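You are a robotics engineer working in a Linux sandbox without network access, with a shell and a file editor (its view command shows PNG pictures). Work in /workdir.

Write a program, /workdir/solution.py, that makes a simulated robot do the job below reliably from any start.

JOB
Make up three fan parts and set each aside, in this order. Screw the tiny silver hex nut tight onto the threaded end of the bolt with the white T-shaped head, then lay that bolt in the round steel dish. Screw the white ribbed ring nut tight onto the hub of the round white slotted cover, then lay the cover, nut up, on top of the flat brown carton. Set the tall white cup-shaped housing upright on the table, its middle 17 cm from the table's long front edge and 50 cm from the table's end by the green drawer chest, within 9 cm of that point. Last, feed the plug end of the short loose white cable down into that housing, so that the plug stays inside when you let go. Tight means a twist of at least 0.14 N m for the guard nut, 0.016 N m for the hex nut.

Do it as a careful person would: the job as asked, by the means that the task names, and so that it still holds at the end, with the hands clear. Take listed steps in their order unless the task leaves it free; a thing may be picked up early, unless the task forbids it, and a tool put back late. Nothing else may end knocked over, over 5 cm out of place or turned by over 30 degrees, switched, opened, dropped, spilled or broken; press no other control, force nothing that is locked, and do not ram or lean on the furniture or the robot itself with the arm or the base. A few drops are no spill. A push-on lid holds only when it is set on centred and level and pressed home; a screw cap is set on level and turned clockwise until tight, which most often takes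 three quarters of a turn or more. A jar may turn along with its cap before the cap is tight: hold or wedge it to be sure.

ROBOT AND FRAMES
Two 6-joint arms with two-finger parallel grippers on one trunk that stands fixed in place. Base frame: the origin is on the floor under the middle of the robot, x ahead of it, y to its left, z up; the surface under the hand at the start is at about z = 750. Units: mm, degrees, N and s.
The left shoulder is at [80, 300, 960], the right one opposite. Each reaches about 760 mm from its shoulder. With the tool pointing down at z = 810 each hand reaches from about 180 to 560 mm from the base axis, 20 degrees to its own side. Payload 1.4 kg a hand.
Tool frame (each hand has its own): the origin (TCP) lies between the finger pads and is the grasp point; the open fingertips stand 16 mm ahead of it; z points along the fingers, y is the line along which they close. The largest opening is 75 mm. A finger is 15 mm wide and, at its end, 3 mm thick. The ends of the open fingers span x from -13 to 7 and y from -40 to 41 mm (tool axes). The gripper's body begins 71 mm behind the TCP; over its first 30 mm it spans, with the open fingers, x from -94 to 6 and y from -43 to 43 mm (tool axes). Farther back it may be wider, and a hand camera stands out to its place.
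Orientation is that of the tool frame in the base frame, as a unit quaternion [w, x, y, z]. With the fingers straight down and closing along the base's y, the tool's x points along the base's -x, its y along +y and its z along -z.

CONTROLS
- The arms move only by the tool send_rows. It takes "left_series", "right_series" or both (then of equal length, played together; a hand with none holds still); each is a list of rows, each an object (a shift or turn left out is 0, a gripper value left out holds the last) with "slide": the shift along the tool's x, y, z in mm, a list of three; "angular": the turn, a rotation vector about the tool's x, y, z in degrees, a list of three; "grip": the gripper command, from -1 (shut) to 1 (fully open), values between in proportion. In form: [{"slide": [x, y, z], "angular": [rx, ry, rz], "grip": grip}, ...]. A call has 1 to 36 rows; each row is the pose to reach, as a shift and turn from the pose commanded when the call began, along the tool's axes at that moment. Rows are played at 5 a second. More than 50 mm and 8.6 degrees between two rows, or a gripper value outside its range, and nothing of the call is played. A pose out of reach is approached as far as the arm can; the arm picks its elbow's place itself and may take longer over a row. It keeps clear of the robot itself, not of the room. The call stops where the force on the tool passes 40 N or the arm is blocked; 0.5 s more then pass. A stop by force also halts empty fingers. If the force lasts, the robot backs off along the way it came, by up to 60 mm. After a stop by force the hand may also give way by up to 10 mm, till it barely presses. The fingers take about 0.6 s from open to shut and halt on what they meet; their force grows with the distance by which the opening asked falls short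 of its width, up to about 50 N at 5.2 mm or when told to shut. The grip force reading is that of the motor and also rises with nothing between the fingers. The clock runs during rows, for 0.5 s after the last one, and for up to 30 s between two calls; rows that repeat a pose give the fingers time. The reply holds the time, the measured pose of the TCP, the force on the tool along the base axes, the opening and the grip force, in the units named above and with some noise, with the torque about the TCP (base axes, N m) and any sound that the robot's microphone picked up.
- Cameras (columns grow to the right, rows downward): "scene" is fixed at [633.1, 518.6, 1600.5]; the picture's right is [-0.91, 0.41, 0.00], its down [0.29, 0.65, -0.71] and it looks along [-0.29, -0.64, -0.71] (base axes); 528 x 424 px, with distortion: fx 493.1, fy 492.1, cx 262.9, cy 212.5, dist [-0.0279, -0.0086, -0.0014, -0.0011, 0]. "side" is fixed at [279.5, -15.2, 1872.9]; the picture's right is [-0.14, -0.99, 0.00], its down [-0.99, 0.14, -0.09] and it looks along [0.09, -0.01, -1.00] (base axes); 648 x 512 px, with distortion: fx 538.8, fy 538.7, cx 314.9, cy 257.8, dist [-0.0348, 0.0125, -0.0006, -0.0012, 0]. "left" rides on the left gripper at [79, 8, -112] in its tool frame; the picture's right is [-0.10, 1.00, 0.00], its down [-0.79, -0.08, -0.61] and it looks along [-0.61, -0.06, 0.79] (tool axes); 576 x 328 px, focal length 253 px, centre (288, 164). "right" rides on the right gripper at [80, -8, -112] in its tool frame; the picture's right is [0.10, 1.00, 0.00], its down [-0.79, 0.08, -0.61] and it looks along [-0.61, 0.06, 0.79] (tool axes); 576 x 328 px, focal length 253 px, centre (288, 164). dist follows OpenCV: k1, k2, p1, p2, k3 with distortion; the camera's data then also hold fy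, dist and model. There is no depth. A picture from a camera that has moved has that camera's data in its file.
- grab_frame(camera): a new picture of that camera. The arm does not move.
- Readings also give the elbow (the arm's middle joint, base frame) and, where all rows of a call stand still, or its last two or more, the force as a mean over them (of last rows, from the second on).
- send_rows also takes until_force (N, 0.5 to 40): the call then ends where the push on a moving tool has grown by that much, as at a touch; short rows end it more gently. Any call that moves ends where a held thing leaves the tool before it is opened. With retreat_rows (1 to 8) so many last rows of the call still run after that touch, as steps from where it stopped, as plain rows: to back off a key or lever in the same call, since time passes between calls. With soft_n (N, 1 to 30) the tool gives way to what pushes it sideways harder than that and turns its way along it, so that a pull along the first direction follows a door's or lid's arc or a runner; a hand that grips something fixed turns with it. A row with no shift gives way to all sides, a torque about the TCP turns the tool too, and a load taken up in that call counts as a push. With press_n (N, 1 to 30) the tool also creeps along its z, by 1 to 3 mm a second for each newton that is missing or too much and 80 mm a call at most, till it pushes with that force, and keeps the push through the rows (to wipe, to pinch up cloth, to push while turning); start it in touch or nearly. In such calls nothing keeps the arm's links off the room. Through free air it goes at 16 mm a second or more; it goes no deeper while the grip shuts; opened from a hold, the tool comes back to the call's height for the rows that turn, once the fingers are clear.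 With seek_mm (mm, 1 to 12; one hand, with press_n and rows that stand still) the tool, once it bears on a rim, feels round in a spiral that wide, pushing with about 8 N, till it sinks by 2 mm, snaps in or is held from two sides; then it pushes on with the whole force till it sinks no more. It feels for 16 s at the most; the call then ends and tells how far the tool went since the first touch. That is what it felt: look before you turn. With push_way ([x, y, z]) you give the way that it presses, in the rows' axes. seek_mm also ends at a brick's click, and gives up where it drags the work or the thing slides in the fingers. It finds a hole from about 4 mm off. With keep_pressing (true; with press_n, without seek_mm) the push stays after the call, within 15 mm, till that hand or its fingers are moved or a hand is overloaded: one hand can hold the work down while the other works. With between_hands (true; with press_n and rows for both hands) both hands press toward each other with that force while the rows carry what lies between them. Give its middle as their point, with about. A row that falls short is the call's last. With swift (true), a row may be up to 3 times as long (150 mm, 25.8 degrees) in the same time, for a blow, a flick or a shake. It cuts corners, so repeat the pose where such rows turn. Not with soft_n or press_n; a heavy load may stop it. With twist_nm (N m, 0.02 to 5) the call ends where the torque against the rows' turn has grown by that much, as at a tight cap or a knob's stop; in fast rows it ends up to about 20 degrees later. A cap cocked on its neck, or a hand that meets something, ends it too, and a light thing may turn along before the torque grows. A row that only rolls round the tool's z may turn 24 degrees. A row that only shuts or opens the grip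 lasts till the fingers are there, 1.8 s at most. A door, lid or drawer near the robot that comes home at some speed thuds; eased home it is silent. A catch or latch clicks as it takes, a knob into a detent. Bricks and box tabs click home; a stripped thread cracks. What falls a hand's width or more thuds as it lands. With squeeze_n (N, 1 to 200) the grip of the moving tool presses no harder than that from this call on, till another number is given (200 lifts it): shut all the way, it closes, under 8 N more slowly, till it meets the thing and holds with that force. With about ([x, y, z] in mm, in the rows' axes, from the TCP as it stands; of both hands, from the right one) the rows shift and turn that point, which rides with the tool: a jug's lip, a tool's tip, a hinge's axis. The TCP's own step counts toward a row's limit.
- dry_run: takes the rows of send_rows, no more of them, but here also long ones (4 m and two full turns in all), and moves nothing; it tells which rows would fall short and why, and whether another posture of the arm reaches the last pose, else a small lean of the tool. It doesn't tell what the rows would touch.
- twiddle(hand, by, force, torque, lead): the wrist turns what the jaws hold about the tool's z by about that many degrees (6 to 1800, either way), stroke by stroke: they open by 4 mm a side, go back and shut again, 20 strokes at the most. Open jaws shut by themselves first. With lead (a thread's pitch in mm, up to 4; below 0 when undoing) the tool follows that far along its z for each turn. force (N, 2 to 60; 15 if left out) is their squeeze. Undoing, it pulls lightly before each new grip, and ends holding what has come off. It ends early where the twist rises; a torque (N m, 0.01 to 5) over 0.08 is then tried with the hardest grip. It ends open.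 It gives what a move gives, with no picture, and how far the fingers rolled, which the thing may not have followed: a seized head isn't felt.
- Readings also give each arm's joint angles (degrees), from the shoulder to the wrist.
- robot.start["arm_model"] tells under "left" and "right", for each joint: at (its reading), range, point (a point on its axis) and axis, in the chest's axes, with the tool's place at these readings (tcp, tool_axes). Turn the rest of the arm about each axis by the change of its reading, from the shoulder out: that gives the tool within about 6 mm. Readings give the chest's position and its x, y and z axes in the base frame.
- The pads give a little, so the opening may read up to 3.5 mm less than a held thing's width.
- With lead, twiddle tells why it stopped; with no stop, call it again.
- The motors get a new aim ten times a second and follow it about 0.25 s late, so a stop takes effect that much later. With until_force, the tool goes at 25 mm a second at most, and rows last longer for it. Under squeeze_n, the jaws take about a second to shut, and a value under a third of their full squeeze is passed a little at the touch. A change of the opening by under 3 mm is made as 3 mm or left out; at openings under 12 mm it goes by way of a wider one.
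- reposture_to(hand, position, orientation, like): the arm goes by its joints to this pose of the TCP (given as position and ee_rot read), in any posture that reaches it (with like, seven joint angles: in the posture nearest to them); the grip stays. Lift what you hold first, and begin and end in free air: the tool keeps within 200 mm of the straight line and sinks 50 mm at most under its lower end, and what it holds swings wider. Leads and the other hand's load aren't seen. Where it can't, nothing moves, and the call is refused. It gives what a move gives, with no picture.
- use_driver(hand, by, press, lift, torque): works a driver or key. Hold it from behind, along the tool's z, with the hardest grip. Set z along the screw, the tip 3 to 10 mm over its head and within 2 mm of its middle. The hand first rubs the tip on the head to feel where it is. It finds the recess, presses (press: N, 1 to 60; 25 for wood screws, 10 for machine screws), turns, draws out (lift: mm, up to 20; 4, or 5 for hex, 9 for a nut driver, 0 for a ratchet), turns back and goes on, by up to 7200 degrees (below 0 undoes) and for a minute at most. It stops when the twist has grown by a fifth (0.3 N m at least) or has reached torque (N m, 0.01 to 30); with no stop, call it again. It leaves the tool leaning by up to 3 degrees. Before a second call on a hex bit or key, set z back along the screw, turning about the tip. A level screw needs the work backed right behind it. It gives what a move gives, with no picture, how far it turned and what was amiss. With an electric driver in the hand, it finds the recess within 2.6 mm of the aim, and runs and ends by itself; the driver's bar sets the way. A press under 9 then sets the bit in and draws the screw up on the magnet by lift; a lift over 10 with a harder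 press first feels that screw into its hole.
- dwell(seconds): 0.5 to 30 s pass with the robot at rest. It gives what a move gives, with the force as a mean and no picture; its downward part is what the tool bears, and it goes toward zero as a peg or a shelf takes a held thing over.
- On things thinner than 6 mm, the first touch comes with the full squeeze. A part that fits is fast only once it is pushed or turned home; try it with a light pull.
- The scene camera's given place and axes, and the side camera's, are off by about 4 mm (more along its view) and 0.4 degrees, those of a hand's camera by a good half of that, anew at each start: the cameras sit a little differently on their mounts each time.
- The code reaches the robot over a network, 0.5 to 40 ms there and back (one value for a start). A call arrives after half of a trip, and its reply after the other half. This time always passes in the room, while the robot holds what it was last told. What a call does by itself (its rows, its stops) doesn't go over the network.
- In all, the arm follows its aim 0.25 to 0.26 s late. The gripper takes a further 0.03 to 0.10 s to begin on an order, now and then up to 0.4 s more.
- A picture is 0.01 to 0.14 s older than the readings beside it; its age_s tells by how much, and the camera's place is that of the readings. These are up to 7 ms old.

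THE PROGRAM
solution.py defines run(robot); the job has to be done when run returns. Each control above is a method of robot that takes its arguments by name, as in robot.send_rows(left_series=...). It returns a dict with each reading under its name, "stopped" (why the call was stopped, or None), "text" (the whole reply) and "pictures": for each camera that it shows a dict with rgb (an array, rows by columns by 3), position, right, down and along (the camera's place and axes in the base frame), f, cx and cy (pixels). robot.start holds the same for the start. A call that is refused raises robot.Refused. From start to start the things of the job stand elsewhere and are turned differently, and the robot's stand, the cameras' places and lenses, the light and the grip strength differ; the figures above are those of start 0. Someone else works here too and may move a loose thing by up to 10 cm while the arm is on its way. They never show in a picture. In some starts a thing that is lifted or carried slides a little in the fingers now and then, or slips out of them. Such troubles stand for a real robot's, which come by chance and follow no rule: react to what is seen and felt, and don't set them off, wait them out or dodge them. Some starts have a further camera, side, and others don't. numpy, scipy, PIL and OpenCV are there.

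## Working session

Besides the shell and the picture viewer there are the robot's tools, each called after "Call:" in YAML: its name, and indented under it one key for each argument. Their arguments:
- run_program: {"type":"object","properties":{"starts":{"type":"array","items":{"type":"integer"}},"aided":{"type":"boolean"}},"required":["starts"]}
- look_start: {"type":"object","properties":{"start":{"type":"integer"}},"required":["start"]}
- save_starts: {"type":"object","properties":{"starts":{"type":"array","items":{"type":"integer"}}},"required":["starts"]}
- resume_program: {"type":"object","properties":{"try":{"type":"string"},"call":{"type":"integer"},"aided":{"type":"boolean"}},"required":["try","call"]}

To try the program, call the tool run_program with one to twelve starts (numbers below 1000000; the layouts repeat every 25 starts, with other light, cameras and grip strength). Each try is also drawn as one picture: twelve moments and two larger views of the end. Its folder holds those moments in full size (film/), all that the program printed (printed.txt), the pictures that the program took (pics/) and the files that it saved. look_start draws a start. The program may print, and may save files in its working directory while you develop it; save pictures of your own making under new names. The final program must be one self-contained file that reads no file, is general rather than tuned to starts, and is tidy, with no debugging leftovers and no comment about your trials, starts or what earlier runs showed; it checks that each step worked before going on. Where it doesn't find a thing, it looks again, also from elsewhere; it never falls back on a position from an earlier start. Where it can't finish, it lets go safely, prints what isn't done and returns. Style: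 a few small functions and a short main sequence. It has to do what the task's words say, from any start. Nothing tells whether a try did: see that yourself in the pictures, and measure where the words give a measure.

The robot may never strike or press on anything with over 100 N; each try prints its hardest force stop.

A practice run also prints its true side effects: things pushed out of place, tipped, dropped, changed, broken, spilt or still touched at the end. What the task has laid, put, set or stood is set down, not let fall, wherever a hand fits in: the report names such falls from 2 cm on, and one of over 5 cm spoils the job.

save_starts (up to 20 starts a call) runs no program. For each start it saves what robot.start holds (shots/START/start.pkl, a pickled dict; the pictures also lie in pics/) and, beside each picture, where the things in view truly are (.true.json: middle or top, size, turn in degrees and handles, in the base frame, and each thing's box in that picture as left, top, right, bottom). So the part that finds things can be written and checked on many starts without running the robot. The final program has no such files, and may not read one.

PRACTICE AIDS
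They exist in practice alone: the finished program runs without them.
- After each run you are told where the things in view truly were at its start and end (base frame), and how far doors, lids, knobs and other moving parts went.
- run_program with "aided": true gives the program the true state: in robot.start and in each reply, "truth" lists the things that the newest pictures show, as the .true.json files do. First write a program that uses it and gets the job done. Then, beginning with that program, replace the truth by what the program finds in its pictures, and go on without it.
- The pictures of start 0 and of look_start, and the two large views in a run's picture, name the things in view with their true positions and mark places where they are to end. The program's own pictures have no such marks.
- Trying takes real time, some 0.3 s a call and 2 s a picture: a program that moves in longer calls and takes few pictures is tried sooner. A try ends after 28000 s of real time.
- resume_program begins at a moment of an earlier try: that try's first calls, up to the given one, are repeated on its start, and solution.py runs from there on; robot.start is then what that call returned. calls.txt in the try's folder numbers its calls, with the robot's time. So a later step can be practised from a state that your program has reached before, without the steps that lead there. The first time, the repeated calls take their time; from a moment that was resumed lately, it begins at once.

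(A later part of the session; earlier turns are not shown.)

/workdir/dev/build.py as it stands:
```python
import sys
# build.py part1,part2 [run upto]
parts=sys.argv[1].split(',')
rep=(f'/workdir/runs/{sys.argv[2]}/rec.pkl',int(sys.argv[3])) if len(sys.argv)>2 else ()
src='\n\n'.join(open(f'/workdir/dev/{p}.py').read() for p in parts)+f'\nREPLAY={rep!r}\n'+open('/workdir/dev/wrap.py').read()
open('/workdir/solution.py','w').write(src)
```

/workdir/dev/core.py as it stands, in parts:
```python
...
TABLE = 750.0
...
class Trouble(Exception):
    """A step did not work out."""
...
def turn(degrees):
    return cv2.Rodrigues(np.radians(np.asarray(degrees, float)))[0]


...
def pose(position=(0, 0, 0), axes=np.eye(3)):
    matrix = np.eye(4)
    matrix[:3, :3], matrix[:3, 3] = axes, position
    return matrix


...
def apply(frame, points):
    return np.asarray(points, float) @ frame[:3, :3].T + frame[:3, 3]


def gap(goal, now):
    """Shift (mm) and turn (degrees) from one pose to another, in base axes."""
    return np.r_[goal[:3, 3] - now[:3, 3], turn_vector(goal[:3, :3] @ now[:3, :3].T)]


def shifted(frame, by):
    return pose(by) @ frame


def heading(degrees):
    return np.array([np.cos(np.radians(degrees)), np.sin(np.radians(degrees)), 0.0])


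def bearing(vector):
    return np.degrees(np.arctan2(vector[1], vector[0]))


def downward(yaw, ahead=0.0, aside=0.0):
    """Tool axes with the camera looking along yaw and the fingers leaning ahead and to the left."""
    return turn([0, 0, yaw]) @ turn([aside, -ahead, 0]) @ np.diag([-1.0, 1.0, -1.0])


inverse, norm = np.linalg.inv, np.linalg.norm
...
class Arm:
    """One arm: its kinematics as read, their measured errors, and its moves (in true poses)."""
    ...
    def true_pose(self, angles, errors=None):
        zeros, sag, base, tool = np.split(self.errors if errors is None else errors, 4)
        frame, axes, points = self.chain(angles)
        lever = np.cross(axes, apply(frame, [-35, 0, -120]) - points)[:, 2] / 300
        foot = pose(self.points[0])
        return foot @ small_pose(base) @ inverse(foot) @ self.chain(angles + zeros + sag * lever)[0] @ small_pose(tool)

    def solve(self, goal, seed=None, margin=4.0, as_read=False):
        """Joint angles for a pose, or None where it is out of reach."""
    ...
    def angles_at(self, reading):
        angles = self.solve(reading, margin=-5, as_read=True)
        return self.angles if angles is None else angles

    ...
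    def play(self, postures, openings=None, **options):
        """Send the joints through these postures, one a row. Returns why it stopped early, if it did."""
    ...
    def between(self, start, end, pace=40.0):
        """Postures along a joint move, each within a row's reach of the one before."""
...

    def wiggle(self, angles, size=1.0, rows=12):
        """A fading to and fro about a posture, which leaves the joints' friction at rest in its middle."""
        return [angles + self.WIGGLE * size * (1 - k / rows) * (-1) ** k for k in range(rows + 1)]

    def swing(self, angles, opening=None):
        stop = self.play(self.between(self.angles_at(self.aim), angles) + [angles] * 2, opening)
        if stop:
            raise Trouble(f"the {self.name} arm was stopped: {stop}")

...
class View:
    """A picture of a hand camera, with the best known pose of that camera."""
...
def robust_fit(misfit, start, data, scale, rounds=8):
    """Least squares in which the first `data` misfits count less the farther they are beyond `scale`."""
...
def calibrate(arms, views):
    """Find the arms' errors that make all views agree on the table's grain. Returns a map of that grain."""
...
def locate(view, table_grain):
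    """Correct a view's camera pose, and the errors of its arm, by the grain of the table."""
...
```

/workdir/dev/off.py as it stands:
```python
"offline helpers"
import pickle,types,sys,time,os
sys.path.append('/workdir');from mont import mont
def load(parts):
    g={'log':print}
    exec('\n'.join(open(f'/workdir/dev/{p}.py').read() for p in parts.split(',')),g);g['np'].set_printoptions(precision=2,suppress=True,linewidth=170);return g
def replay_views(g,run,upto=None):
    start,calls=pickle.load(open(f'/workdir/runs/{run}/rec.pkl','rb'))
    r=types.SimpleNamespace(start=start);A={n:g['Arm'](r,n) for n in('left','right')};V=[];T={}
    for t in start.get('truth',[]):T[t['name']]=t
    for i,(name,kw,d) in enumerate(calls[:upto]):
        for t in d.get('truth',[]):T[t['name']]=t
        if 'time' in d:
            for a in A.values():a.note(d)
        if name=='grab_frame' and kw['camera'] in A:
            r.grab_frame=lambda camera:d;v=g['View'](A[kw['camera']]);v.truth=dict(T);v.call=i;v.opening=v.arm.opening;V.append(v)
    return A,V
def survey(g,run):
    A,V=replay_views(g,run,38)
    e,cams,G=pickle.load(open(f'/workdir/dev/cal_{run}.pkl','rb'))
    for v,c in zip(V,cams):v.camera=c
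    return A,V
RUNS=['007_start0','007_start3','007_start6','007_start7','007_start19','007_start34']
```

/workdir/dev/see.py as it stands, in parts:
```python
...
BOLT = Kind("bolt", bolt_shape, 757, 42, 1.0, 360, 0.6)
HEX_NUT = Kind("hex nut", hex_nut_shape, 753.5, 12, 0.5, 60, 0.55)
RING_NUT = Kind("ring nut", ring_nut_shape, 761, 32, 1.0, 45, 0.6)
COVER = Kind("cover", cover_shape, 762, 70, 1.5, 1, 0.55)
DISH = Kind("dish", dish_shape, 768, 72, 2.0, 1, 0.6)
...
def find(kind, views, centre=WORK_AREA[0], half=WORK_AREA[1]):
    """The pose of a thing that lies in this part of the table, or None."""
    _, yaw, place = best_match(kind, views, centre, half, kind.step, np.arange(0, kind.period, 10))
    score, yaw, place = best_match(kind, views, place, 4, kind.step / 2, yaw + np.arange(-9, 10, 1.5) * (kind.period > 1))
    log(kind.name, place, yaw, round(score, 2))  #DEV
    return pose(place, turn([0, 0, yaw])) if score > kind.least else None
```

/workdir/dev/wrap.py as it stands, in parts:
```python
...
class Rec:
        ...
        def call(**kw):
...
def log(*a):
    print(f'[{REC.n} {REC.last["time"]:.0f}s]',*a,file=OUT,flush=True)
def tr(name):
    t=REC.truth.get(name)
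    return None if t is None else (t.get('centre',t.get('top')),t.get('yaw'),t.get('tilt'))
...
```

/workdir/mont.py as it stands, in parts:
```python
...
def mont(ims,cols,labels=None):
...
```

View /workdir/v/a.png

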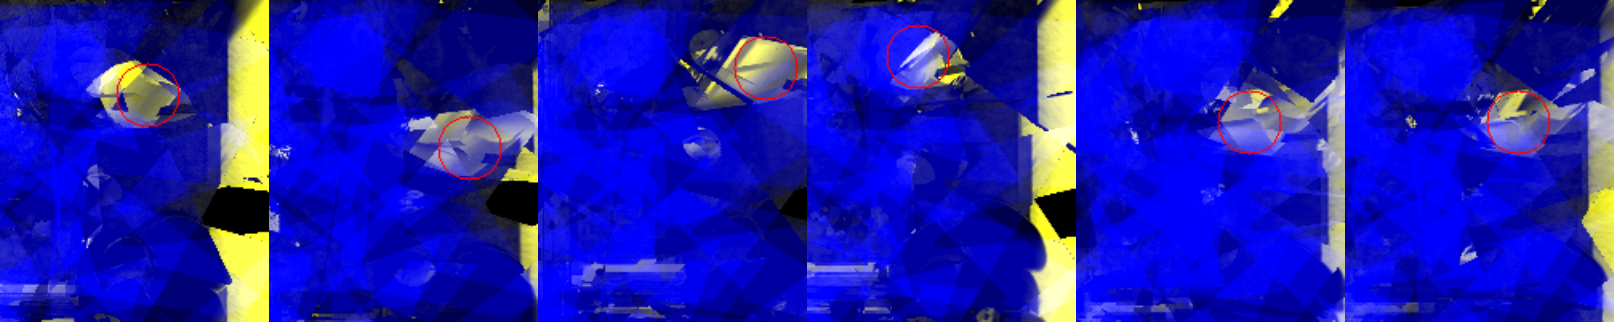

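```bash
cd /workdir/dev; cat > t5.py <<'E'
import json,glob,numpy as np
for s in range(40):
    T={}
    for f in glob.glob(f'../shots/{s}/pics/*.true.json'):
        d=json.load(open(f))
        for t in (d if isinstance(d,list) else d.get('things',d)): T[t['name']]=t
    def c(n):
        t=T.get(n);return None if t is None else np.array(t.get('centre',t.get('top'))[:2])
    def f(n,y=-300):
        p=c(n);return '      --      ' if p is None else f'({p[0]:.0f},{p[1]:.0f}){np.hypot(p[0]-60,p[1]-y):.0f}'
    h,cv=c('motor cowl'),c('front cover')
    if s<25 or s in(25,26,34):print(s,'bolt',f('wing bolt',300),T.get('wing bolt',{}).get('yaw'),'nut',f('hex nut'),'ring',f('guard nut'),'cov',f('front cover'),'hous',f('motor cowl'),'d',None if h is None or cv is None else int(np.hypot(*(h-cv))),'dish',f('steel screw dish',300),'plug',f('cable plug'))
E
python3 t5.py
```

```text
0 bolt (310,41)360 0.0 nut (310,-70)340 ring (390,-50)414 cov (343,-184)306 hous (546,-222)492 d 206 dish (570,0)592 plug (387,-392)340
1 bolt (310,91)326 0.0 nut       --       ring       --       cov (359,-120)349 hous (546,-172)503 d 194 dish (570,50)568 plug (337,-399)294
2 bolt (360,41)396 0.0 nut (360,-70)378 ring (440,-50)455 cov (346,-174)313 hous (596,-222)542 d 254 dish (620,0)635 plug (455,-260)397
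3 bolt (410,141)384 0.0 nut       --       ring       --       cov (350,-72)369 hous (646,-122)612 d 300 dish (670,100)642 plug (322,-183)287
4 bolt (310,41)360 0.0 nut (310,-70)340 ring (390,-50)414 cov (351,-208)305 hous (546,-222)492 d 195 dish (570,0)592 plug (335,-356)281
5 bolt (360,91)366 0.0 nut       --       ring (440,0)484 cov (401,-139)377 hous (596,-172)551 d 197 dish (620,50)613 plug (279,-165)257
6 bolt (460,-9)505 0.0 nut (460,-120)439 ring (540,-100)520 cov (485,-273)426 hous (696,-272)637 d 211 dish (705,-108)763 plug (407,-502)402
7 bolt (310,-9)397 0.0 nut (310,-120)308 ring (390,-100)386 cov (327,-238)274 hous (546,-272)487 d 221 dish (570,-50)619 plug (216,-423)199
8 bolt (410,141)384 0.0 nut       --       ring       --       cov (439,-122)419 hous (646,-122)612 d 207 dish (654,30)652 plug (301,-159)279
9 bolt (360,91)366 0.0 nut (360,-20)410 ring       --       cov (410,-181)370 hous (596,-172)551 d 186 dish (620,50)613 plug (248,-369)200
10 bolt (360,41)396 0.0 nut (360,-70)378 ring (440,-50)455 cov (313,-215)267 hous (596,-222)542 d 283 dish (620,0)635 plug (444,-388)394
11 bolt (360,91)366 0.0 nut (360,-20)410 ring       --       cov (388,-142)364 hous (596,-172)551 d 210 dish (678,-16)694 plug (430,-287)370
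12 bolt (410,-9)467 0.0 nut (410,-120)394 ring (490,-100)474 cov (482,-225)429 hous (646,-272)587 d 170 dish (670,-50)703 plug (385,-491)377
13 bolt (360,41)396 0.0 nut (360,-70)378 ring (440,-50)455 cov (361,-186)322 hous (596,-222)542 d 237 dish (620,0)635 plug (420,-360)365
14 bolt (360,141)340 0.0 nut       --       ring (440,50)517 cov (390,-73)401 hous (596,-122)565 d 211 dish (620,100)595 plug (279,-210)237
15 bolt (410,41)435 0.0 nut (410,-70)419 ring (490,-50)497 cov (439,-209)390 hous (646,-222)591 d 207 dish (670,0)680 plug (393,-361)339
16 bolt (410,141)384 0.0 nut       --       ring (490,50)554 cov (387,-105)381 hous (646,-122)612 d 259 dish (670,100)642 plug (443,-277)384
17 bolt (310,91)326 0.0 nut (310,-20)375 ring       --       cov (289,-118)293 hous (546,-172)503 d 262 dish (570,50)568 plug (380,-348)324
18 bolt (360,91)366 0.0 nut (360,-20)410 ring (440,0)484 cov (356,-192)315 hous (596,-172)551 d 240 dish (636,-10)654 plug (470,-288)410
19 bolt (360,91)366 0.0 nut (360,-20)410 ring (440,0)484 cov (408,-130)387 hous (596,-172)551 d 192 dish (620,50)613 plug (468,-284)408
20 bolt (360,141)340 0.0 nut (360,30)446 ring (440,50)517 cov (407,-111)395 hous (596,-122)565 d 189 dish (620,100)595 plug (342,-291)282
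21 bolt (410,41)435 0.0 nut (410,-70)419 ring (490,-50)497 cov (479,-155)443 hous (646,-222)591 d 179 dish (670,0)680 plug (395,-384)345
22 bolt (310,41)360 0.0 nut (310,-70)340 ring (390,-50)414 cov (280,-222)233 hous (546,-222)492 d 266 dish (570,0)592 plug (295,-436)272
23 bolt (410,41)435 0.0 nut (410,-70)419 ring (490,-50)497 cov (381,-221)331 hous (646,-222)591 d 265 dish (670,0)680 plug (448,-332)389
24 bolt (360,91)366 0.0 nut (360,-20)410 ring (440,0)484 cov (315,-144)299 hous (596,-172)551 d 282 dish (620,50)613 plug (396,-305)336
25 bolt (310,41)360 0.0 nut (310,-70)340 ring (390,-50)414 cov (343,-184)306 hous (546,-222)492 d 206 dish (570,0)592 plug (387,-392)340
26 bolt (310,91)326 0.0 nut (310,-20)375 ring       --       cov (359,-120)349 hous (546,-172)503 d 194 dish (570,50)568 plug (337,-399)294
34 bolt (360,91)366 0.0 nut       --       ring       --       cov (410,-181)370 hous (596,-172)551 d 186 dish (620,50)613 plug (248,-369)200
```

```bash
cd /workdir/dev; python3 - <<'E'
s=open('core.py').read()
s=s.replace('''    def wiggle(self, angles''','''    def reach(self, goal, seed=None):
        angles = self.solve(goal, seed)
        if angles is None:
            raise Trouble(f"the {self.name} arm can't reach {goal[:3, 3].round()}")
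        return angles

    def line(self, goal, pace=30.0, about=(0, 0, 0)):
        """Postures that take a point of the tool along a straight line, from the present aim to the goal."""
        postures, offset = [self.angles_at(self.aim)], pose(about)
        start = self.true_pose(postures[0]) @ offset
        way = gap(goal @ offset, start)
        count = int(max(norm(way[:3]) / pace, norm(way[3:]) / 6)) + 1
        for part in np.arange(1, count + 1) / count:
            frame = pose(start[:3, 3] + part * way[:3], turn(part * way[3:]) @ start[:3, :3])
            postures.append(self.reach(frame @ inverse(offset), postures[-1]))
        return postures[1:]

    def glide(self, goal, pace=30.0, opening=None, **options):
        postures = self.line(goal, pace)
        return self.play(postures + postures[-1:] * 2, opening, **options)

    def grip(self, opening, **options):
        self.play([self.angles_at(self.aim)] * 5, opening, **options)

    def settle(self, goal, tolerance=1.5, tries=4):
        """Come to rest at a pose nearby. Returns how far off the tool is."""
        angles = self.reach(goal)
        for _ in range(tries):
            self.play(self.between(self.angles_at(self.aim), angles) + self.wiggle(angles))
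            miss = norm(gap(goal, self.tool)[:3])
            if miss < tolerance:
                break
        return miss

    def wiggle(self, angles''')
s=s.replace("def wiggle(self, angles, size=1.0, rows=12)","def wiggle(self, angles, size=1.2, rows=12)")
s+='''

def fingertip(view, corner):
    """The pixel of a dark finger's tip against a bright background."""
    expected = view.pixels(corner, view.arm.mount)
    patch = cv2.resize(cv2.getRectSubPix(view.grey, (24, 24), tuple(expected)), None, fx=8, fy=8, interpolation=cv2.INTER_CUBIC)
    dark, bright = np.percentile(patch, [3, 90])
    rows, columns = np.nonzero(patch < (dark + bright) / 2)
    return expected + (np.array([columns[rows < rows.min() + 12].mean(), rows.min()]) + 0.5) / 8 - 12


def sight_fingers(arm):
    """Find where the camera truly sits on the hand, from the fingertips seen against the wall."""
    corners, pixels = [], []
    for opening in (75, 50, 25):
        arm.grip(opening)
        view = View(arm)
        for side in (1, -1):
            corners.append([6.5, side * (arm.opening / 2 + 1.75), 16])
            pixels.append(fingertip(view, corners[-1]))
    def misfit(shift):
        return np.r_[(view.pixels(corners, pose(shift) @ arm.given_mount) - pixels).ravel() / 0.5, shift / 2.5]
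    shift = robust_fit(misfit, np.zeros(3), 12, 2.0)
    log('mount', shift, misfit(shift)[:12] * .5)  #DEV
    arm.mount = pose(shift) @ arm.given_mount
    arm.grip(75)
'''
open('core.py','w').write(s)
s=open('see.py').read()
s=s.replace('cover_shape, 762, 70, 1.5, 1, 0.55','cover_shape, 762, 46, 1.5, 1, 0.55')
open('see.py','w').write(s)
E
cat > e6.py <<'E'
SURVEY=[(300,300,965,0,0,0),(250,330,965,-85,0,0),(330,130,965,-90,0,10),(260,110,965,-10,0,0),(340,160,965,60,0,-10),(430,140,965,10,15,-15),(420,330,965,-80,0,20),(200,150,965,-40,0,10)]
def park(A): A.swing(A.reach(pose([230,A.side*420,965],downward(A.side*30))))
def begin(robot):
    L,R=Arm(robot,'left'),Arm(robot,'right');V=[]
    for A in (L,R):
        A.swing(A.reach(shifted(A.tool,[0,0,80])))
        A.swing(A.reach(pose([480,A.side*300,1000],downward(0,60))))
        sight_fingers(A);park(A)
    for A in (R,L):
        s=A.side
        for x,y,z,yaw,ah,asd in SURVEY:
            A.swing(A.reach(pose([x,s*y,z],downward(s*yaw,ah,s*asd))));V.append(View(A))
        park(A)
    G=calibrate([L,R],V)
    for A in (L,R): log(A.errors[12:15],A.errors[18:21])
    return L,R,V,G
def yaw_of(T): return bearing(T[:3,0])
def look(A,G,kind,T,grasp,h=45):
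    for k in range(3):
        g=grasp(T);A.swing(A.reach(shifted(g,[0,0,h])));v=View(A);c=v.camera;ok=locate(v,G);log('loc',ok,gap(v.camera,c))
        N=find(kind,[v],T[:3,3],110)
        if N is None: raise Trouble('lost')
        d=norm(gap(N,T)[:3]);T=N
        if d<6:return T
def run(robot):
    L,R,V,G=begin(robot)
    B,N=find(BOLT,V),find(HEX_NUT,V);find(RING_NUT,V);find(COVER,V)
    gb=lambda T:pose([*T[:2,3],TABLE+16+2],downward(yaw_of(T)))@pose([-2,0,0])
    L.swing(L.reach(shifted(gb(B),[0,0,130])))
    B=look(L,G,BOLT,B,gb)
    L.grip(52);log('settle',L.settle(shifted(gb(B),[0,0,4])));View(L)
    log(L.glide(shifted(gb(B),[0,0,-1]),3),gap(gb(B),L.tool),L.force)
    L.grip(0);log('bolt',L.opening,L.reply['left_grip_force'],gap(gb(B),L.tool));View(L);log(tr('wing bolt'))
    L.glide(shifted(gb(B),[0,0,120]));View(L);log(L.opening,tr('wing bolt'))
    L.swing(L.reach(pose([300,200,940],downward(-50,30))))
    def gn(T):
        y=yaw_of(T);y=30+(y+30-30+30)%60-30
        return pose([*T[:2,3],TABLE+16],downward(y))@pose([-2.5,0,0])
    R.swing(R.reach(shifted(gn(N),[0,0,130])))
    N=look(R,G,HEX_NUT,N,gn,30)
    R.grip(26);log('settle',R.settle(shifted(gn(N),[0,0,5]),1.2));View(R)
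    for dz in(0,-2,-4,-6):
        log(R.glide(shifted(gn(N),[0,0,dz]),3),gap(gn(N),R.tool),R.force)
    View(R)
    R.grip(0);log('nut',R.opening,R.reply['right_grip_force'],gap(gn(N),R.tool));View(R);log(tr('hex nut'))
    R.glide(shifted(gn(N),[0,0,100]));View(R);log(R.opening,tr('hex nut'))
    R.swing(R.reach(pose([270,-80,960],downward(35))))
    q=L.reach(pose([272,-70,890],downward(-60,90)));log(q,R.angles)
    L.swing(q);View(L);View(R);robot.grab_frame(camera='scene')
E
python3 build.py core,see,e6
```

```text
(no output)
```

Call:
run_program:
  starts: [0,19,2]
  aided: true

```text
start 0: the program crashed; ended at 94 s after 57 calls; force stops 0; side effects: none; picture: runs/009_start0/film.png
truly, at the start (base frame, mm): wing bolt middle [310.0, 41.0, 755.0], turned 0.0 degrees; steel screw dish top [570.0, 0.0, 751.0], turned -90.0 degrees; front cover middle [343.0, -184.0, 765.0], turned -136.0 degrees; flat carton middle [350.0, 190.0, 775.0], turned 0.0 degrees; motor cowl middle [546.0, -222.0, 831.0], turned -150.0 degrees; table's front leaf top [310.0, -30.0, 750.0], turned -90.0 degrees; cable plug middle [387.0, -392.0, 753.0], turned 80.0 degrees; white cable middle [393.0, -294.0, 752.0]; insulating tape middle [490.0, 310.0, 759.0], turned -90.0 degrees; pliers middle [301.0, 362.0, 758.0], turned 0.0 degrees; paint brush middle [560.0, 405.0, 757.0], turned 7.0 degrees; crank wheel middle [309.0, -532.0, 785.0], turned to 0.0 degrees (shut 0.0, open 360.0); hex nut middle [310.0, -70.0, 753.0], turned -90.0 degrees; guard nut middle [390.0, -50.0, 757.0], turned -90.0 degrees; fan motor middle [313.0, -573.0, 789.0], turned -90.0 degrees; swing knob middle [617.0, -489.0, 758.0], turned -113.0 degrees
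truly, at the end (base frame, mm): wing bolt middle [310.0, 41.0, 755.0], turned 0.0 degrees; steel screw dish top [570.0, 0.0, 751.0], turned -90.0 degrees; front cover middle [343.0, -184.0, 765.0], turned -136.0 degrees; flat carton middle [350.0, 190.0, 775.0], turned 0.0 degrees; motor cowl middle [546.0, -222.0, 831.0], turned -150.0 degrees; table's front leaf top [310.0, -30.0, 750.0], turned -90.0 degrees; cable plug middle [387.0, -392.0, 753.0], turned 80.0 degrees; hex nut middle [310.0, -70.0, 753.0], turned -90.0 degrees; guard nut middle [390.0, -50.0, 757.0], turned -90.0 degrees; crank wheel middle [309.0, -532.0, 785.0], turned to 0.0 degrees (shut 0.0, open 360.0); steel screw dish middle [570.0, 0.0, 760.0], turned -90.0 degrees; fan motor middle [313.0, -573.0, 789.0], turned -90.0 degrees; white motor lead middle [280.0, -604.0, 762.0]; yellow motor lead middle [278.0, -603.0, 758.0]; white cable middle [393.0, -294.0, 752.0]; red motor lead middle [288.0, -606.0, 758.0]
truly, parts that move: crank wheel turns from 0 (shut) to 360 (open) degrees: 0 at the start, 0 to 0 on the way, 0 at the end; motor shaft turns from 0 (shut) to 360 (open) degrees: -0.1 at the start, -0.1 to -0.1 on the way, -0.1 at the end
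Traceback (most recent call last):
  File "solution.py", line 585, in run
    try: _main(REC)
         ~~~~~^^^^^
  File "solution.py", line 526, in run
    B=look(L,G,BOLT,B,gb)
  File "solution.py", line 518, in look
    if N is None: raise Trouble('lost')
                  ^^^^^^^^^^^^^^^^^^^^^
<run_path>.Trouble: lost

start 19: the program crashed; ended at 145 s after 86 calls; force stops 0; side effects: wing bolt is still touched; tilt nut is still touched; picture: runs/009_start19/film.png
truly, at the start (base frame, mm): wing bolt middle [360.0, 91.0, 755.0], turned 0.0 degrees; steel screw dish top [620.0, 50.0, 751.0], turned -90.0 degrees; front cover middle [408.0, -130.0, 765.0], turned 92.0 degrees; flat carton middle [400.0, 240.0, 775.0], turned 0.0 degrees; motor cowl middle [596.0, -172.0, 831.0], turned -150.0 degrees; table's front leaf top [360.0, 20.0, 750.0], turned -90.0 degrees; cable plug middle [468.0, -284.0, 753.0], turned -118.0 degrees; white cable middle [432.0, -376.0, 752.0]; pliers middle [351.0, 412.0, 758.0], turned 0.0 degrees; insulating tape middle [540.0, 360.0, 759.0], turned -90.0 degrees; crank wheel middle [359.0, -482.0, 785.0], turned to 0.0 degrees (shut 0.0, open 360.0); fan motor middle [363.0, -523.0, 789.0], turned -90.0 degrees; paint brush middle [610.0, 455.0, 757.0], turned 7.0 degrees; hex nut middle [360.0, -20.0, 753.0], turned -90.0 degrees; swing knob middle [667.0, -439.0, 758.0], turned -113.0 degrees; guard nut middle [440.0, 0.0, 757.0], turned -90.0 degrees
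truly, at the end (base frame, mm): wing bolt middle [292.0, 186.0, 933.0], turned 40.0 degrees; steel screw dish top [620.0, 50.0, 751.0], turned -90.0 degrees; front cover middle [408.0, -130.0, 765.0], turned 92.0 degrees; flat carton middle [400.0, 240.0, 775.0], turned 0.0 degrees; motor cowl middle [596.0, -172.0, 831.0], turned -150.0 degrees; table's front leaf top [360.0, 20.0, 750.0], turned -90.0 degrees; cable plug middle [468.0, -284.0, 753.0], turned -118.0 degrees; hex nut middle [249.0, -83.0, 953.0], turned -85.0 degrees; pliers middle [351.0, 412.0, 758.0], turned 0.0 degrees; guard nut middle [440.0, 0.0, 757.0], turned -90.0 degrees; insulating tape middle [540.0, 360.0, 759.0], turned -90.0 degrees; white cable middle [432.0, -376.0, 752.0]; steel screw dish middle [620.0, 50.0, 760.0], turned -90.0 degrees
truly, parts that move: crank wheel turns from 0 (shut) to 360 (open) degrees: 0 at the start, 0 to 0 on the way, 0 at the end; motor shaft turns from 0 (shut) to 360 (open) degrees: -0.1 at the start, -0.1 to -0.1 on the way, -0.1 at the end
Traceback (most recent call last):
  File "solution.py", line 585, in run
    try: _main(REC)
         ~~~~~^^^^^
  File "solution.py", line 544, in run
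    q=L.reach(pose([272,-70,890],downward(-60,90)));log(q,R.angles)
  File "solution.py", line 166, in reach
    raise Trouble(f"the {self.name} arm can't reach {goal[:3, 3].round()}")
<run_path>.Trouble: the left arm can't reach [272. -70. 890.]

start 2: the program crashed; ended at 132 s after 82 calls; force stops 0; side effects: wing bolt is still touched; tilt nut is still touched; picture: runs/009_start2/film.png
truly, at the start (base frame, mm): wing bolt middle [360.0, 41.0, 755.0], turned 0.0 degrees; steel screw dish top [620.0, 0.0, 751.0], turned -90.0 degrees; front cover middle [346.0, -174.0, 765.0], turned -155.0 degrees; flat carton middle [400.0, 190.0, 775.0], turned 0.0 degrees; motor cowl middle [596.0, -222.0, 831.0], turned -150.0 degrees; table's front leaf top [360.0, -30.0, 750.0], turned -90.0 degrees; cable plug middle [455.0, -260.0, 753.0], turned 102.0 degrees; white cable middle [387.0, -238.0, 754.0]; pliers middle [351.0, 362.0, 758.0], turned 0.0 degrees; insulating tape middle [540.0, 310.0, 759.0], turned -90.0 degrees; crank wheel middle [359.0, -532.0, 785.0], turned to 0.0 degrees (shut 0.0, open 360.0); hex nut middle [360.0, -70.0, 753.0], turned -90.0 degrees; paint brush middle [610.0, 405.0, 757.0], turned 7.0 degrees; guard nut middle [440.0, -50.0, 757.0], turned -90.0 degrees; fan motor middle [363.0, -573.0, 789.0], turned -90.0 degrees; black wire middle [658.0, -554.0, 753.0]
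truly, at the end (base frame, mm): wing bolt middle [315.0, 188.0, 935.0], turned 39.0 degrees; steel screw dish top [620.0, 0.0, 751.0], turned -90.0 degrees; front cover middle [346.0, -174.0, 765.0], turned -155.0 degrees; flat carton middle [400.0, 190.0, 775.0], turned 0.0 degrees; motor cowl middle [596.0, -222.0, 831.0], turned -150.0 degrees; table's front leaf top [360.0, -30.0, 750.0], turned -90.0 degrees; cable plug middle [455.0, -260.0, 753.0], turned 102.0 degrees; hex nut middle [271.0, -85.0, 948.0], turned -85.0 degrees; pliers middle [351.0, 362.0, 758.0], turned 0.0 degrees; guard nut middle [440.0, -50.0, 757.0], turned -90.0 degrees; white cable middle [387.0, -238.0, 754.0]; insulating tape middle [540.0, 310.0, 759.0], turned -90.0 degrees; steel screw dish middle [620.0, 0.0, 760.0], turned -90.0 degrees; paint brush middle [610.0, 405.0, 757.0], turned 7.0 degrees
truly, parts that move: crank wheel turns from 0 (shut) to 360 (open) degrees: 0 at the start, 0 to 0 on the way, 0 at the end; motor shaft turns from 0 (shut) to 360 (open) degrees: -0.1 at the start, -0.1 to -0.1 on the way, -0.1 at the end
Traceback (most recent call last):
  File "solution.py", line 585, in run
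    try: _main(REC)
         ~~~~~^^^^^
  File "solution.py", line 544, in run
    q=L.reach(pose([272,-70,890],downward(-60,90)));log(q,R.angles)
  File "solution.py", line 166, in reach
    raise Trouble(f"the {self.name} arm can't reach {goal[:3, 3].round()}")
<run_path>.Trouble: the left arm can't reach [272. -70. 890.]
```

```bash
cd /workdir/dev; cat ../runs/009_start{0,19,2}/out.txt; cat > pics.py <<'E'
"pics.py run:call[,call..] ... [crop=x0,y0,x1,y1] [zoom=2] [cols=3] [g=0.7]  -> v/a.png ; negative numbers count pictures from the end; a-b ranges"
from off import *
import cv2,numpy as np
o=dict(a.split('=') for a in sys.argv[1:] if '=' in a);ims=[];lab=[]
for a in sys.argv[1:]:
    if '=' in a: continue
    run,sel=a.split(':');start,calls=pickle.load(open(f'/workdir/runs/{run}/rec.pkl','rb'))
    P=[(i+1,k['camera'],d['pictures'][k['camera']]['rgb']) for i,(n,k,d) in enumerate(calls) if n=='grab_frame']
    if 'cam' in o:P=[p for p in P if p[1] in o['cam']]
    S=[]
    for t in sel.split(','):
        if t[0]=='-':S+=P[int(t):]
        elif '-' in t:lo,hi=map(int,t.split('-'));S+=[p for p in P if lo<=p[0]<=hi]
        else:S+=[p for p in P if p[0]==int(t)]
    for i,c,im in S:
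        im=np.asarray(im,np.uint8)[:,:,::-1]
        if 'crop' in o:x0,y0,x1,y1=map(int,o['crop'].split(','));im=im[y0:y1,x0:x1]
        z=float(o.get('zoom',1));im=cv2.resize(im,None,fx=z,fy=z,interpolation=cv2.INTER_CUBIC if z>1 else cv2.INTER_AREA)
        ims.append(np.uint8(255*(im/255)**float(o.get('g',1))));lab.append(f'{run[9:]}:{i}{c[0]}')
cv2.imwrite('/workdir/v/a.png',mont(ims,min(len(ims),int(o.get('cols',3))),lab))
E
python3 pics.py 009_start0:-1 009_start19:-9 009_start2:-2 crop=138,30,438,210 zoom=1.4 cols=4 g=.8
```

```text
[8 9s] mount [ 2.49  0.47 -2.38] [ 0.09 -0.02 -0.22  0.15  0.05 -0.08 -0.05 -0.05 -0.03 -0.01  0.16  0.  ]
[18 23s] mount [ 2.51 -0.09  2.26] [ 0.16  0.26  0.11 -0.46 -0.21  0.41  0.03 -0.36 -0.12  0.18  0.02 -0.13]
[54 75s] [-3.74 -2.62 -9.28] [-3.05  0.46 -3.26]
[54 75s] [ 3.74  2.62 -8.08] [-3.16 -0.04 -5.73]
[54 75s] bolt [286.9  51.4 757. ] 268.5 0.94
[54 75s] hex nut [287.32 -71.49 753.5 ] 8.5 0.96
[54 75s] ring nut [365.83 -52.6  761.  ] 1.5 0.78
[54 75s] cover [ 323.25 -181.11  762.  ] 0.0 0.44
[57 94s] loc True [-1.09  1.65  1.15  0.16 -0.13  0.04]
[57 94s] bolt [286.93  50.95 757.  ] 270.0 0.57
[8 9s] mount [1.21 3.07 2.63] [-0.23 -0.05  0.1   0.15  0.01 -0.18  0.01  0.03  0.34 -0.06 -0.14  0.04]
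[18 23s] mount [ 1.06 -1.69  2.86] [-0.1  -0.45  0.07  0.32 -0.05 -0.32  0.02  0.32  0.26 -0.19 -0.24  0.19]
[54 77s] [ 0.39 -1.87 -6.05] [-2.1  -0.32 -5.49]
[54 77s] [-0.39  1.87 -4.88] [-3.44  0.81 -3.76]
[54 77s] bolt [379.74 104.81 757.  ] 267.0 0.95
[54 77s] hex nut [379.34 -19.8  753.5 ] 4.0 0.93
[54 77s] ring nut [459.11  -0.82 761.  ] 0.0 0.82
[54 77s] cover [ 424.36 -133.33  762.  ] 0.0 0.45
[57 97s] loc True [-1.81  1.78  1.81  0.23 -0.1   0.11]
[57 97s] bolt [379.25 103.05 757.  ] 270.0 0.74
[60 106s] settle 1.037410625687339
[62 108s] None [-1.04  0.32 -2.93  0.28  0.31  0.08] [-1.7  0.6  1.8]
[63 109s] bolt 32.0 59.0 [-0.83  0.52 -2.68  0.36  0.38  0.08]
[64 109s] ([361.0, 91.0, 755.0], -1.0, 96)
[66 111s] 32.0 ([359.0, 93.0, 867.0], -1.0, 97)
[70 119s] loc True [-3.63 -2.53 -0.02 -0.22 -0.17  0.1 ]
[70 119s] hex nut [379.14 -19.43 753.5 ] 0.0 0.9
[75 135s] settle 2.9920891981210396
[77 136s] None [-0.1  -0.32 -2.24 -0.17  0.29  0.  ] [1.6 0.7 0.1]
[78 137s] None [-0.26 -0.71 -1.46 -0.25  0.51  0.01] [-0.2  0.1  0.9]
[79 138s] None [-0.35 -0.99 -1.08 -0.35  0.48  0.01] [-1.2 -1.9  0.8]
[80 140s] None [-0.23 -1.2  -0.08 -0.25  0.51  0.01] [-2.1 -0.8  1. ]
[82 142s] nut 9.9 58.7 [ 0.17 -0.87  1.29 -0.18  0.29  0.  ]
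[83 142s] ([360.0, -21.0, 753.0], -90.0, 0)
[85 143s] 9.9 ([356.0, -25.0, 848.0], -90.0, 1)
[8 9s] mount [-0.44  0.11  3.01] [-0.11 -0.39  0.18  0.26 -0.22 -0.24  0.11  0.36  0.28 -0.09 -0.23  0.09]
[18 23s] mount [ 2.38  0.07 -0.7 ] [ 0.01  0.36 -0.   -0.15 -0.06  0.15  0.08 -0.19  0.25  0.06 -0.28 -0.23]
[54 77s] [-14.14   0.82  -6.69] [-2.62  0.47 -3.41]
[54 77s] [14.14 -0.82 -5.68] [-1.9   0.07 -5.16]
[54 77s] bolt [355.73  54.86 757.  ] 267.0 0.95
[54 77s] hex nut [355.48 -68.53 753.5 ] 57.5 0.95
[54 77s] ring nut [434.99 -49.35 761.  ] 0.0 0.77
[54 77s] cover [ 345.21 -169.36  762.  ] 0.0 0.43
[57 97s] loc True [-2.47  2.35  0.91  0.12 -0.15  0.2 ]
[57 97s] bolt [355.26  53.88 757.  ] 270.0 0.68
[59 103s] settle 0.7954892382333199
[61 104s] None [-0.72  0.92 -3.19  0.19  0.18 -0.15] [-0.7  1.   0.6]
[62 106s] bolt 31.8 57.2 [-0.4   1.01 -2.99  0.19  0.18 -0.07]
[63 106s] ([361.0, 41.0, 755.0], -1.0, 96)
[65 108s] 31.8 ([357.0, 45.0, 866.0], -1.0, 97)
[69 116s] loc True [-0.   -0.24  0.23 -0.25  0.05  0.02]
[69 116s] hex nut [355.32 -68.4  753.5 ] 0.0 0.88
[71 122s] settle 0.9637598831908674
[73 123s] None [-3.01 -1.36 -4.44 -0.37  0.63  0.16] [ 0.3 -0.2  2.1]
[74 124s] None [-3.19 -1.79 -2.73 -0.51  0.7   0.01] [ 0.4 -0.4  2.1]
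[75 125s] None [-3.37 -1.56 -0.58 -0.51  0.7   0.16] [-0.5  0.8  2.2]
[76 126s] None [-3.27 -1.53  0.7  -0.51  0.7   0.16] [-1.1  0.5  2.2]
[78 128s] nut 9.6 56.7 [-2.69 -1.99  1.1  -0.5   0.7   0.16]
[79 128s] ([360.0, -70.0, 753.0], -90.0, 0)
[81 130s] 9.6 ([355.0, -74.0, 848.0], -90.0, 2)
```

View /workdir/v/a.png

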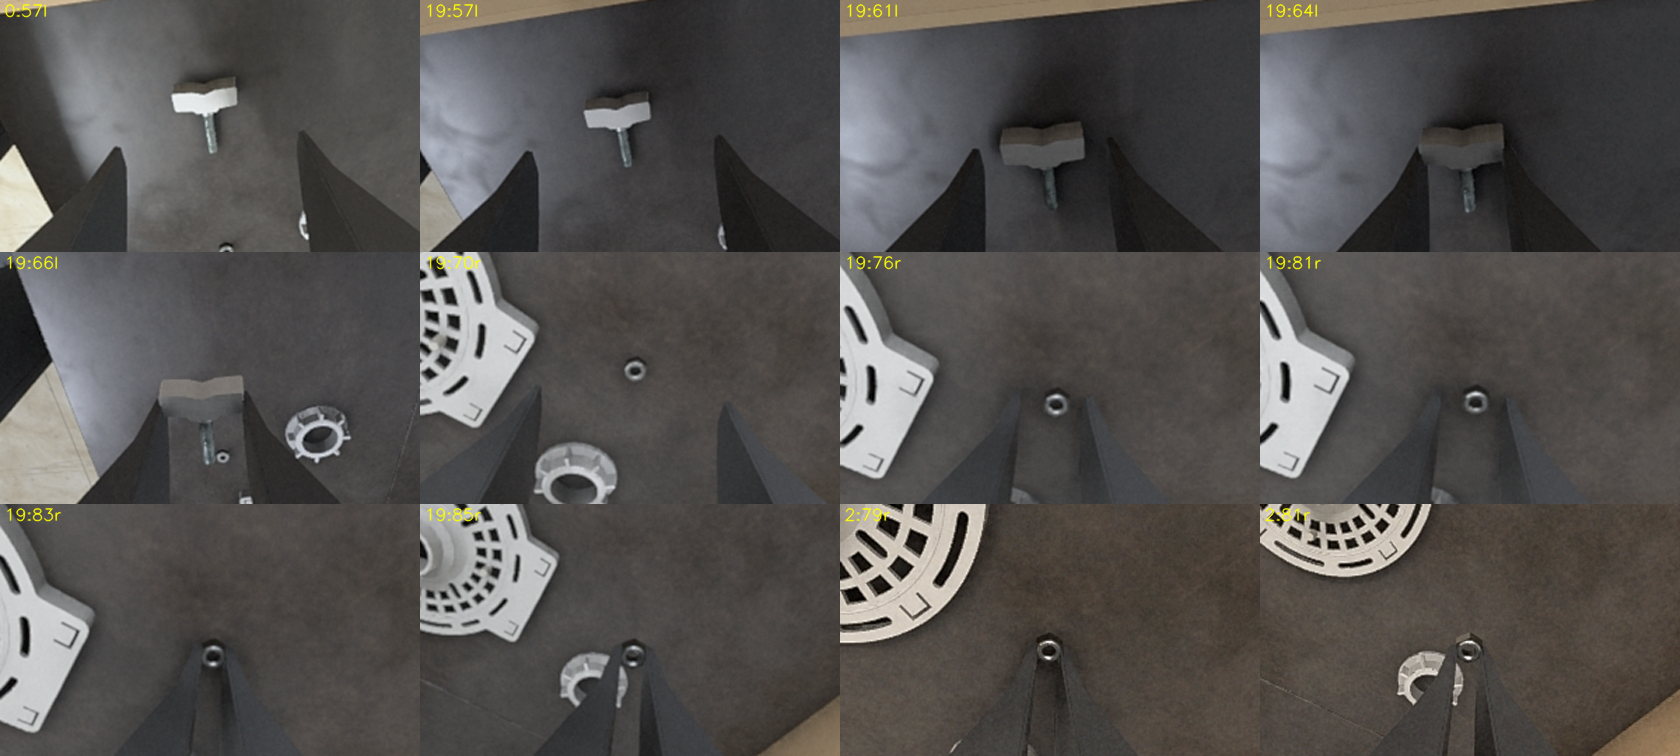

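```bash
cd /workdir/dev; cat > t6.py <<'E'
from off import *
g=load('core,see');globals().update(g)
A,V=replay_views(g,'009_start19',2);L,R=A['left'],A['right']
print(L.limits.T,L.points,L.axes)
for z in(880,930,980):
  for x,y in((272,-70),(330,-70),(380,-30),(300,0)):
    s=''
    for lean in(60,70,80,90):
        yaw=bearing([x-60,y-300]);q=L.solve(pose([x,y,z],downward(yaw,lean)),margin=1)
        s+=f' | {lean}: '+('--' if q is None else str(np.int32(q[1:5])))
    print(z,x,y,s)
E
python3 t6.py
```

```text
[[-148.  -88.    2.  -88.    2. -118.]
 [ 173.  118.  175.   88.  178.  118.]] [[  60.1  300.1  918.9]
 [  80.1  300.   959.8]
 [ 198.   299.3 1196. ]
 [ 442.4  298.1 1133.4]
 [ 481.8  297.9 1059.4]
 [ 442.3  297.9 1024.1]] [[ 0.    0.   -1.  ]
 [ 0.01  1.    0.  ]
 [ 0.01  1.    0.  ]
 [ 0.01  1.    0.  ]
 [ 1.   -0.01 -0.  ]
 [ 0.    0.    1.  ]]
880 272 -70  | 60: [  9 139 -29  90] | 70: [ 13 148 -51  90] | 80: [ 21 153 -75  90] | 90: --
880 330 -70  | 60: [ 15 132 -27  90] | 70: [ 18 140 -48  90] | 80: [ 25 146 -71  90] | 90: --
880 380 -30  | 60: [ 15 131 -27  90] | 70: [ 18 140 -48  90] | 80: [ 25 145 -71  90] | 90: --
880 300 0  | 60: [  1 149 -31  90] | 70: [  6 157 -53  90] | 80: [ 17 163 -81  90] | 90: --
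930 272 -70  | 60: [  1 134 -16  90] | 70: [  2 144 -36  90] | 80: [  7 151 -58  90] | 90: [ 17 156 -83  90]
930 330 -70  | 60: [  8 127 -15  90] | 70: [  8 136 -35  90] | 80: [ 12 144 -57  90] | 90: [ 21 148 -80  90]
930 380 -30  | 60: [  8 126 -15  90] | 70: [  8 136 -35  90] | 80: [ 13 143 -56  90] | 90: [ 21 148 -80  90]
930 300 0  | 60: [ -7 143 -15  90] | 70: [ -7 153 -35  90] | 80: [ -1 160 -59  90] | 90: --
980 272 -70  | 60: [ -3 127  -3  90] | 70: [ -5 137 -21  90] | 80: [ -4 146 -42  90] | 90: [  2 153 -65  90]
980 330 -70  | 60: [  3 120  -3  90] | 70: [  1 131 -22  90] | 80: [  2 139 -42  90] | 90: [  8 146 -64  90]
980 380 -30  | 60: [  3 119  -3  90] | 70: [  1 130 -22  90] | 80: [  3 139 -42  90] | 90: [  8 145 -64  90]
980 300 0  | 60: [-13 135  -1  90] | 70: [-16 145 -19  90] | 80: [-14 155 -40  90] | 90: [ -7 162 -65  90]
```

```bash
cd /workdir/dev; head -3 ../runs/009_start19/calls.txt | cut -c1-150; tail -3 ../runs/009_start19/calls.txt| cut -c1-150; python3 - <<'E'
s=open('e6.py').read()
i=s.index("    q=L.reach(pose([272,-70,890]")
s=s[:i]+"    more(robot,L,R,G)\n"
open('e6.py','w').write(s)
E
cat > e7.py <<'E'
def both(L,R):
    a,b=View(L),View(R);return a,b
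def more(robot,L,R,G):
    HL=pose([300,-70,880],downward(-57,75))
    tip=apply(HL,[-35,0,10]);ax=-HL[:3,0]
    def nutpose(h,roll=0):
        z=-ax;x=-heading(33);x=x-z*(x@z);x/=norm(x)
        return pose(tip+ax*h,np.c_[x,np.cross(z,x),z]@turn([0,0,roll]))@pose([-2.5,0,-16])
    R.swing(R.reach(nutpose(60)));log(R.angles)
    L.swing(L.reach(HL));L.settle(HL);log(L.angles,tr('wing bolt'))
    both(L,R)
    for h in(25,12):
        R.glide(nutpose(h));R.settle(nutpose(h));both(L,R);log(gap(nutpose(h),R.tool),tr('wing bolt'),tr('hex nut'))
    R.glide(nutpose(12,-80));R.settle(nutpose(12,-80));both(L,R);log(R.angles,tr('hex nut'))
    robot.grab_frame(camera='scene')
E
python3 build.py core,see,e6,e7 009_start19 86
```

```text
1 1.6 s send_rows
2 4.1 s send_rows
3 5.6 s send_rows
84 143.2 s send_rows
85 143.3 s grab_frame
86 145.2 s send_rows
```

Call:
resume_program:
  try: "009_start19"
  call: 86
  aided: true

```text
start 19: the program crashed; ended at 145 s after 0 calls; force stops 0; side effects: wing bolt is still touched; tilt nut is still touched; picture: runs/010_start19/film.png
truly, at the start (base frame, mm): wing bolt middle [360.0, 91.0, 755.0], turned 0.0 degrees; steel screw dish top [620.0, 50.0, 751.0], turned -90.0 degrees; front cover middle [408.0, -130.0, 765.0], turned 92.0 degrees; flat carton middle [400.0, 240.0, 775.0], turned 0.0 degrees; motor cowl middle [596.0, -172.0, 831.0], turned -150.0 degrees; table's front leaf top [360.0, 20.0, 750.0], turned -90.0 degrees; cable plug middle [468.0, -284.0, 753.0], turned -118.0 degrees; white cable middle [432.0, -376.0, 752.0]; pliers middle [351.0, 412.0, 758.0], turned 0.0 degrees; insulating tape middle [540.0, 360.0, 759.0], turned -90.0 degrees; crank wheel middle [359.0, -482.0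, 785.0], turned to 0.0 degrees (shut 0.0, open 360.0); fan motor middle [363.0, -523.0, 789.0], turned -90.0 degrees; paint brush middle [610.0, 455.0, 757.0], turned 7.0 degrees; hex nut middle [360.0, -20.0, 753.0], turned -90.0 degrees; swing knob middle [667.0, -439.0, 758.0], turned -113.0 degrees; guard nut middle [440.0, 0.0, 757.0], turned -90.0 degrees
truly, at the end (base frame, mm): wing bolt middle [292.0, 186.0, 933.0], turned 40.0 degrees; steel screw dish top [620.0, 50.0, 751.0], turned -90.0 degrees; front cover middle [408.0, -130.0, 765.0], turned 92.0 degrees; flat carton middle [400.0, 240.0, 775.0], turned 0.0 degrees; motor cowl middle [596.0, -172.0, 831.0], turned -150.0 degrees; table's front leaf top [360.0, 20.0, 750.0], turned -90.0 degrees; cable plug middle [468.0, -284.0, 753.0], turned -118.0 degrees; hex nut middle [249.0, -83.0, 953.0], turned -85.0 degrees; pliers middle [351.0, 412.0, 758.0], turned 0.0 degrees; guard nut middle [440.0, 0.0, 757.0], turned -90.0 degrees; insulating tape middle [540.0, 360.0, 759.0], turned -90.0 degrees; white cable middle [432.0, -376.0, 752.0]; steel screw dish middle [620.0, 50.0, 760.0], turned -90.0 degrees
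truly, parts that move: crank wheel turns from 0 (shut) to 360 (open) degrees: 0 at the start, 0 to 0 on the way, 0 at the end
Traceback (most recent call last):
  File "solution.py", line 601, in run
    try: _main(REC)
         ~~~~~^^^^^
  File "solution.py", line 544, in run
    more(robot,L,R,G)
    ~~~~^^^^^^^^^^^^^
  File "solution.py", line 555, in more
    R.swing(R.reach(nutpose(60)));log(R.angles)
            ~~~~~~~^^^^^^^^^^^^^
  File "solution.py", line 166, in reach
    raise Trouble(f"the {self.name} arm can't reach {goal[:3, 3].round()}")
<run_path>.Trouble: the right arm can't reach [ 323. -101.  985.]
```

```bash
cd /workdir/dev; cat > t6.py <<'E'
from off import *
g=load('core,see');globals().update(g)
A,V=replay_views(g,'009_start19',2);L,R=A['left'],A['right']
def marg(A,q):return min((q-A.limits[:,0]).min(),(A.limits[:,1]-q).min())
for z in(870,900):
  for x,y in((230,-70),(230,-150),(280,-70),(280,-150),(330,-150)):
    s=''
    for lean in(72,80):
        yaw=bearing([x-60,y-300]);HL=pose([x,y,z],downward(yaw,lean));q=L.solve(HL,margin=1)
        tip=apply(HL,[-35,0,10]);ax=-HL[:3,0];yr=bearing([x-60,y+300])
        def nutpose(h,roll=0):
            z=-ax;x=-heading(yr);x=x-z*(x@z);x/=norm(x)
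            return pose(tip+ax*h,np.c_[x,np.cross(z,x),z]@turn([0,0,roll]))@pose([-2.5,0,-16])
        Q=[R.solve(nutpose(h,r),margin=1) for h in(0,40) for r in(-90,0,90)]
        s+=f' | {lean}: L '+('--' if q is None else f'{marg(L,q):.0f}')+' R '+' '.join('--' if q is None else f'{marg(R,q):.0f}' for q in Q)+('' if Q[1] is None else str(np.int32(Q[1][1:5])))
    print(z,x,y,s)
E
python3 t6.py
```

```text
870 230 -70  | 72: L 21 R 25 32 34 22 23 24[  7 112  55  72] | 80: L 6 R 30 29 31 21 20 21[  9 108  58  80]
870 230 -150  | 72: L 35 R 22 30 29 18 20 19[ -1 121  58  72] | 80: L 17 R 27 29 28 18 19 18[ -1 119  59  80]
870 280 -70  | 72: L 26 R 24 26 29 20 17 20[18 98 61 72] | 80: L 10 R 28 25 27 19 16 18[19 96 63 80]
870 280 -150  | 72: L 37 R 21 26 27 17 16 17[ 11 108  62  72] | 80: L 20 R 27 26 27 17 17 18[  9 108  61  79]
870 330 -150  | 72: L 40 R 22 20 22 13 11 13[23 92 68 72] | 80: L 23 R 24 22 24 15 13 15[21 94 66 80]
900 230 -70  | 72: L 22 R 25 26 27 17 16 17[  5 106  62  72] | 80: L 17 R 24 23 24 14 13 15[  8 102  65  80]
900 230 -150  | 72: L 40 R 21 22 22 11 13 12[ -3 116  65  72] | 80: L 25 R 20 22 21 11 12 12[ -2 114  66  80]
900 280 -70  | 72: L 28 R 22 20 22 13 10 13[17 92 68 72] | 80: L 20 R 21 18 21 12 9 12[18 90 69 80]
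900 280 -150  | 72: L 44 R 19 19 20 10 10 11[  9 103  68  72] | 80: L 27 R 20 19 20 11 10 11[  8 102  68  79]
900 330 -150  | 72: L 46 R 16 13 16 6 4 7[22 87 74 72] | 80: L 30 R 17 15 17 8 6 8[20 88 72 80]
```

```bash
cd /workdir/dev; sed -i 's/pose(\[300,-70,880\],downward(-57,75))/pose([260,-120,880],downward(-64,78))/; s/heading(33)/heading(42)/' e7.py; python3 build.py core,see,e6,e7 009_start19 86
```

```text
(no output)
```

Call:
resume_program:
  try: "009_start19"
  call: 86
  aided: true

```text
start 19: the program ran to its end; ended at 195 s after 21 calls; force stops 0; side effects: wing bolt is still touched; tilt nut is still touched; picture: runs/011_start19/film.png
truly, at the start (base frame, mm): wing bolt middle [360.0, 91.0, 755.0], turned 0.0 degrees; steel screw dish top [620.0, 50.0, 751.0], turned -90.0 degrees; front cover middle [408.0, -130.0, 765.0], turned 92.0 degrees; flat carton middle [400.0, 240.0, 775.0], turned 0.0 degrees; motor cowl middle [596.0, -172.0, 831.0], turned -150.0 degrees; table's front leaf top [360.0, 20.0, 750.0], turned -90.0 degrees; cable plug middle [468.0, -284.0, 753.0], turned -118.0 degrees; white cable middle [432.0, -376.0, 752.0]; pliers middle [351.0, 412.0, 758.0], turned 0.0 degrees; insulating tape middle [540.0, 360.0, 759.0], turned -90.0 degrees; crank wheel middle [359.0, -482.0, 785.0], turned to 0.0 degrees (shut 0.0, open 360.0); fan motor middle [363.0, -523.0, 789.0], turned -90.0 degrees; paint brush middle [610.0, 455.0, 757.0], turned 7.0 degrees; hex nut middle [360.0, -20.0, 753.0], turned -90.0 degrees; swing knob middle [667.0, -439.0, 758.0], turned -113.0 degrees; guard nut middle [440.0, 0.0, 757.0], turned -90.0 degrees
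truly, at the end (base frame, mm): wing bolt middle [252.0, -143.0, 882.0], turned 28.0 degrees; steel screw dish top [620.0, 50.0, 751.0], turned -90.0 degrees; front cover middle [408.0, -130.0, 765.0], turned 92.0 degrees; flat carton middle [400.0, 240.0, 775.0], turned 0.0 degrees; motor cowl middle [596.0, -172.0, 831.0], turned -150.0 degrees; table's front leaf top [360.0, 20.0, 750.0], turned -90.0 degrees; cable plug middle [468.0, -284.0, 753.0], turned -118.0 degrees; hex nut middle [253.0, -141.0, 929.0], turned 2.0 degrees; guard nut middle [440.0, 0.0, 757.0], turned -90.0 degrees; white cable middle [432.0, -376.0, 752.0]; crank wheel middle [359.0, -482.0, 785.0], turned to 0.0 degrees (shut 0.0, open 360.0); steel screw dish middle [620.0, 50.0, 760.0], turned -90.0 degrees; fan motor middle [363.0, -523.0, 789.0], turned -90.0 degrees
truly, parts that move: crank wheel turns from 0 (shut) to 360 (open) degrees: 0 at the start, 0 to 0 on the way, 0 at the end
```

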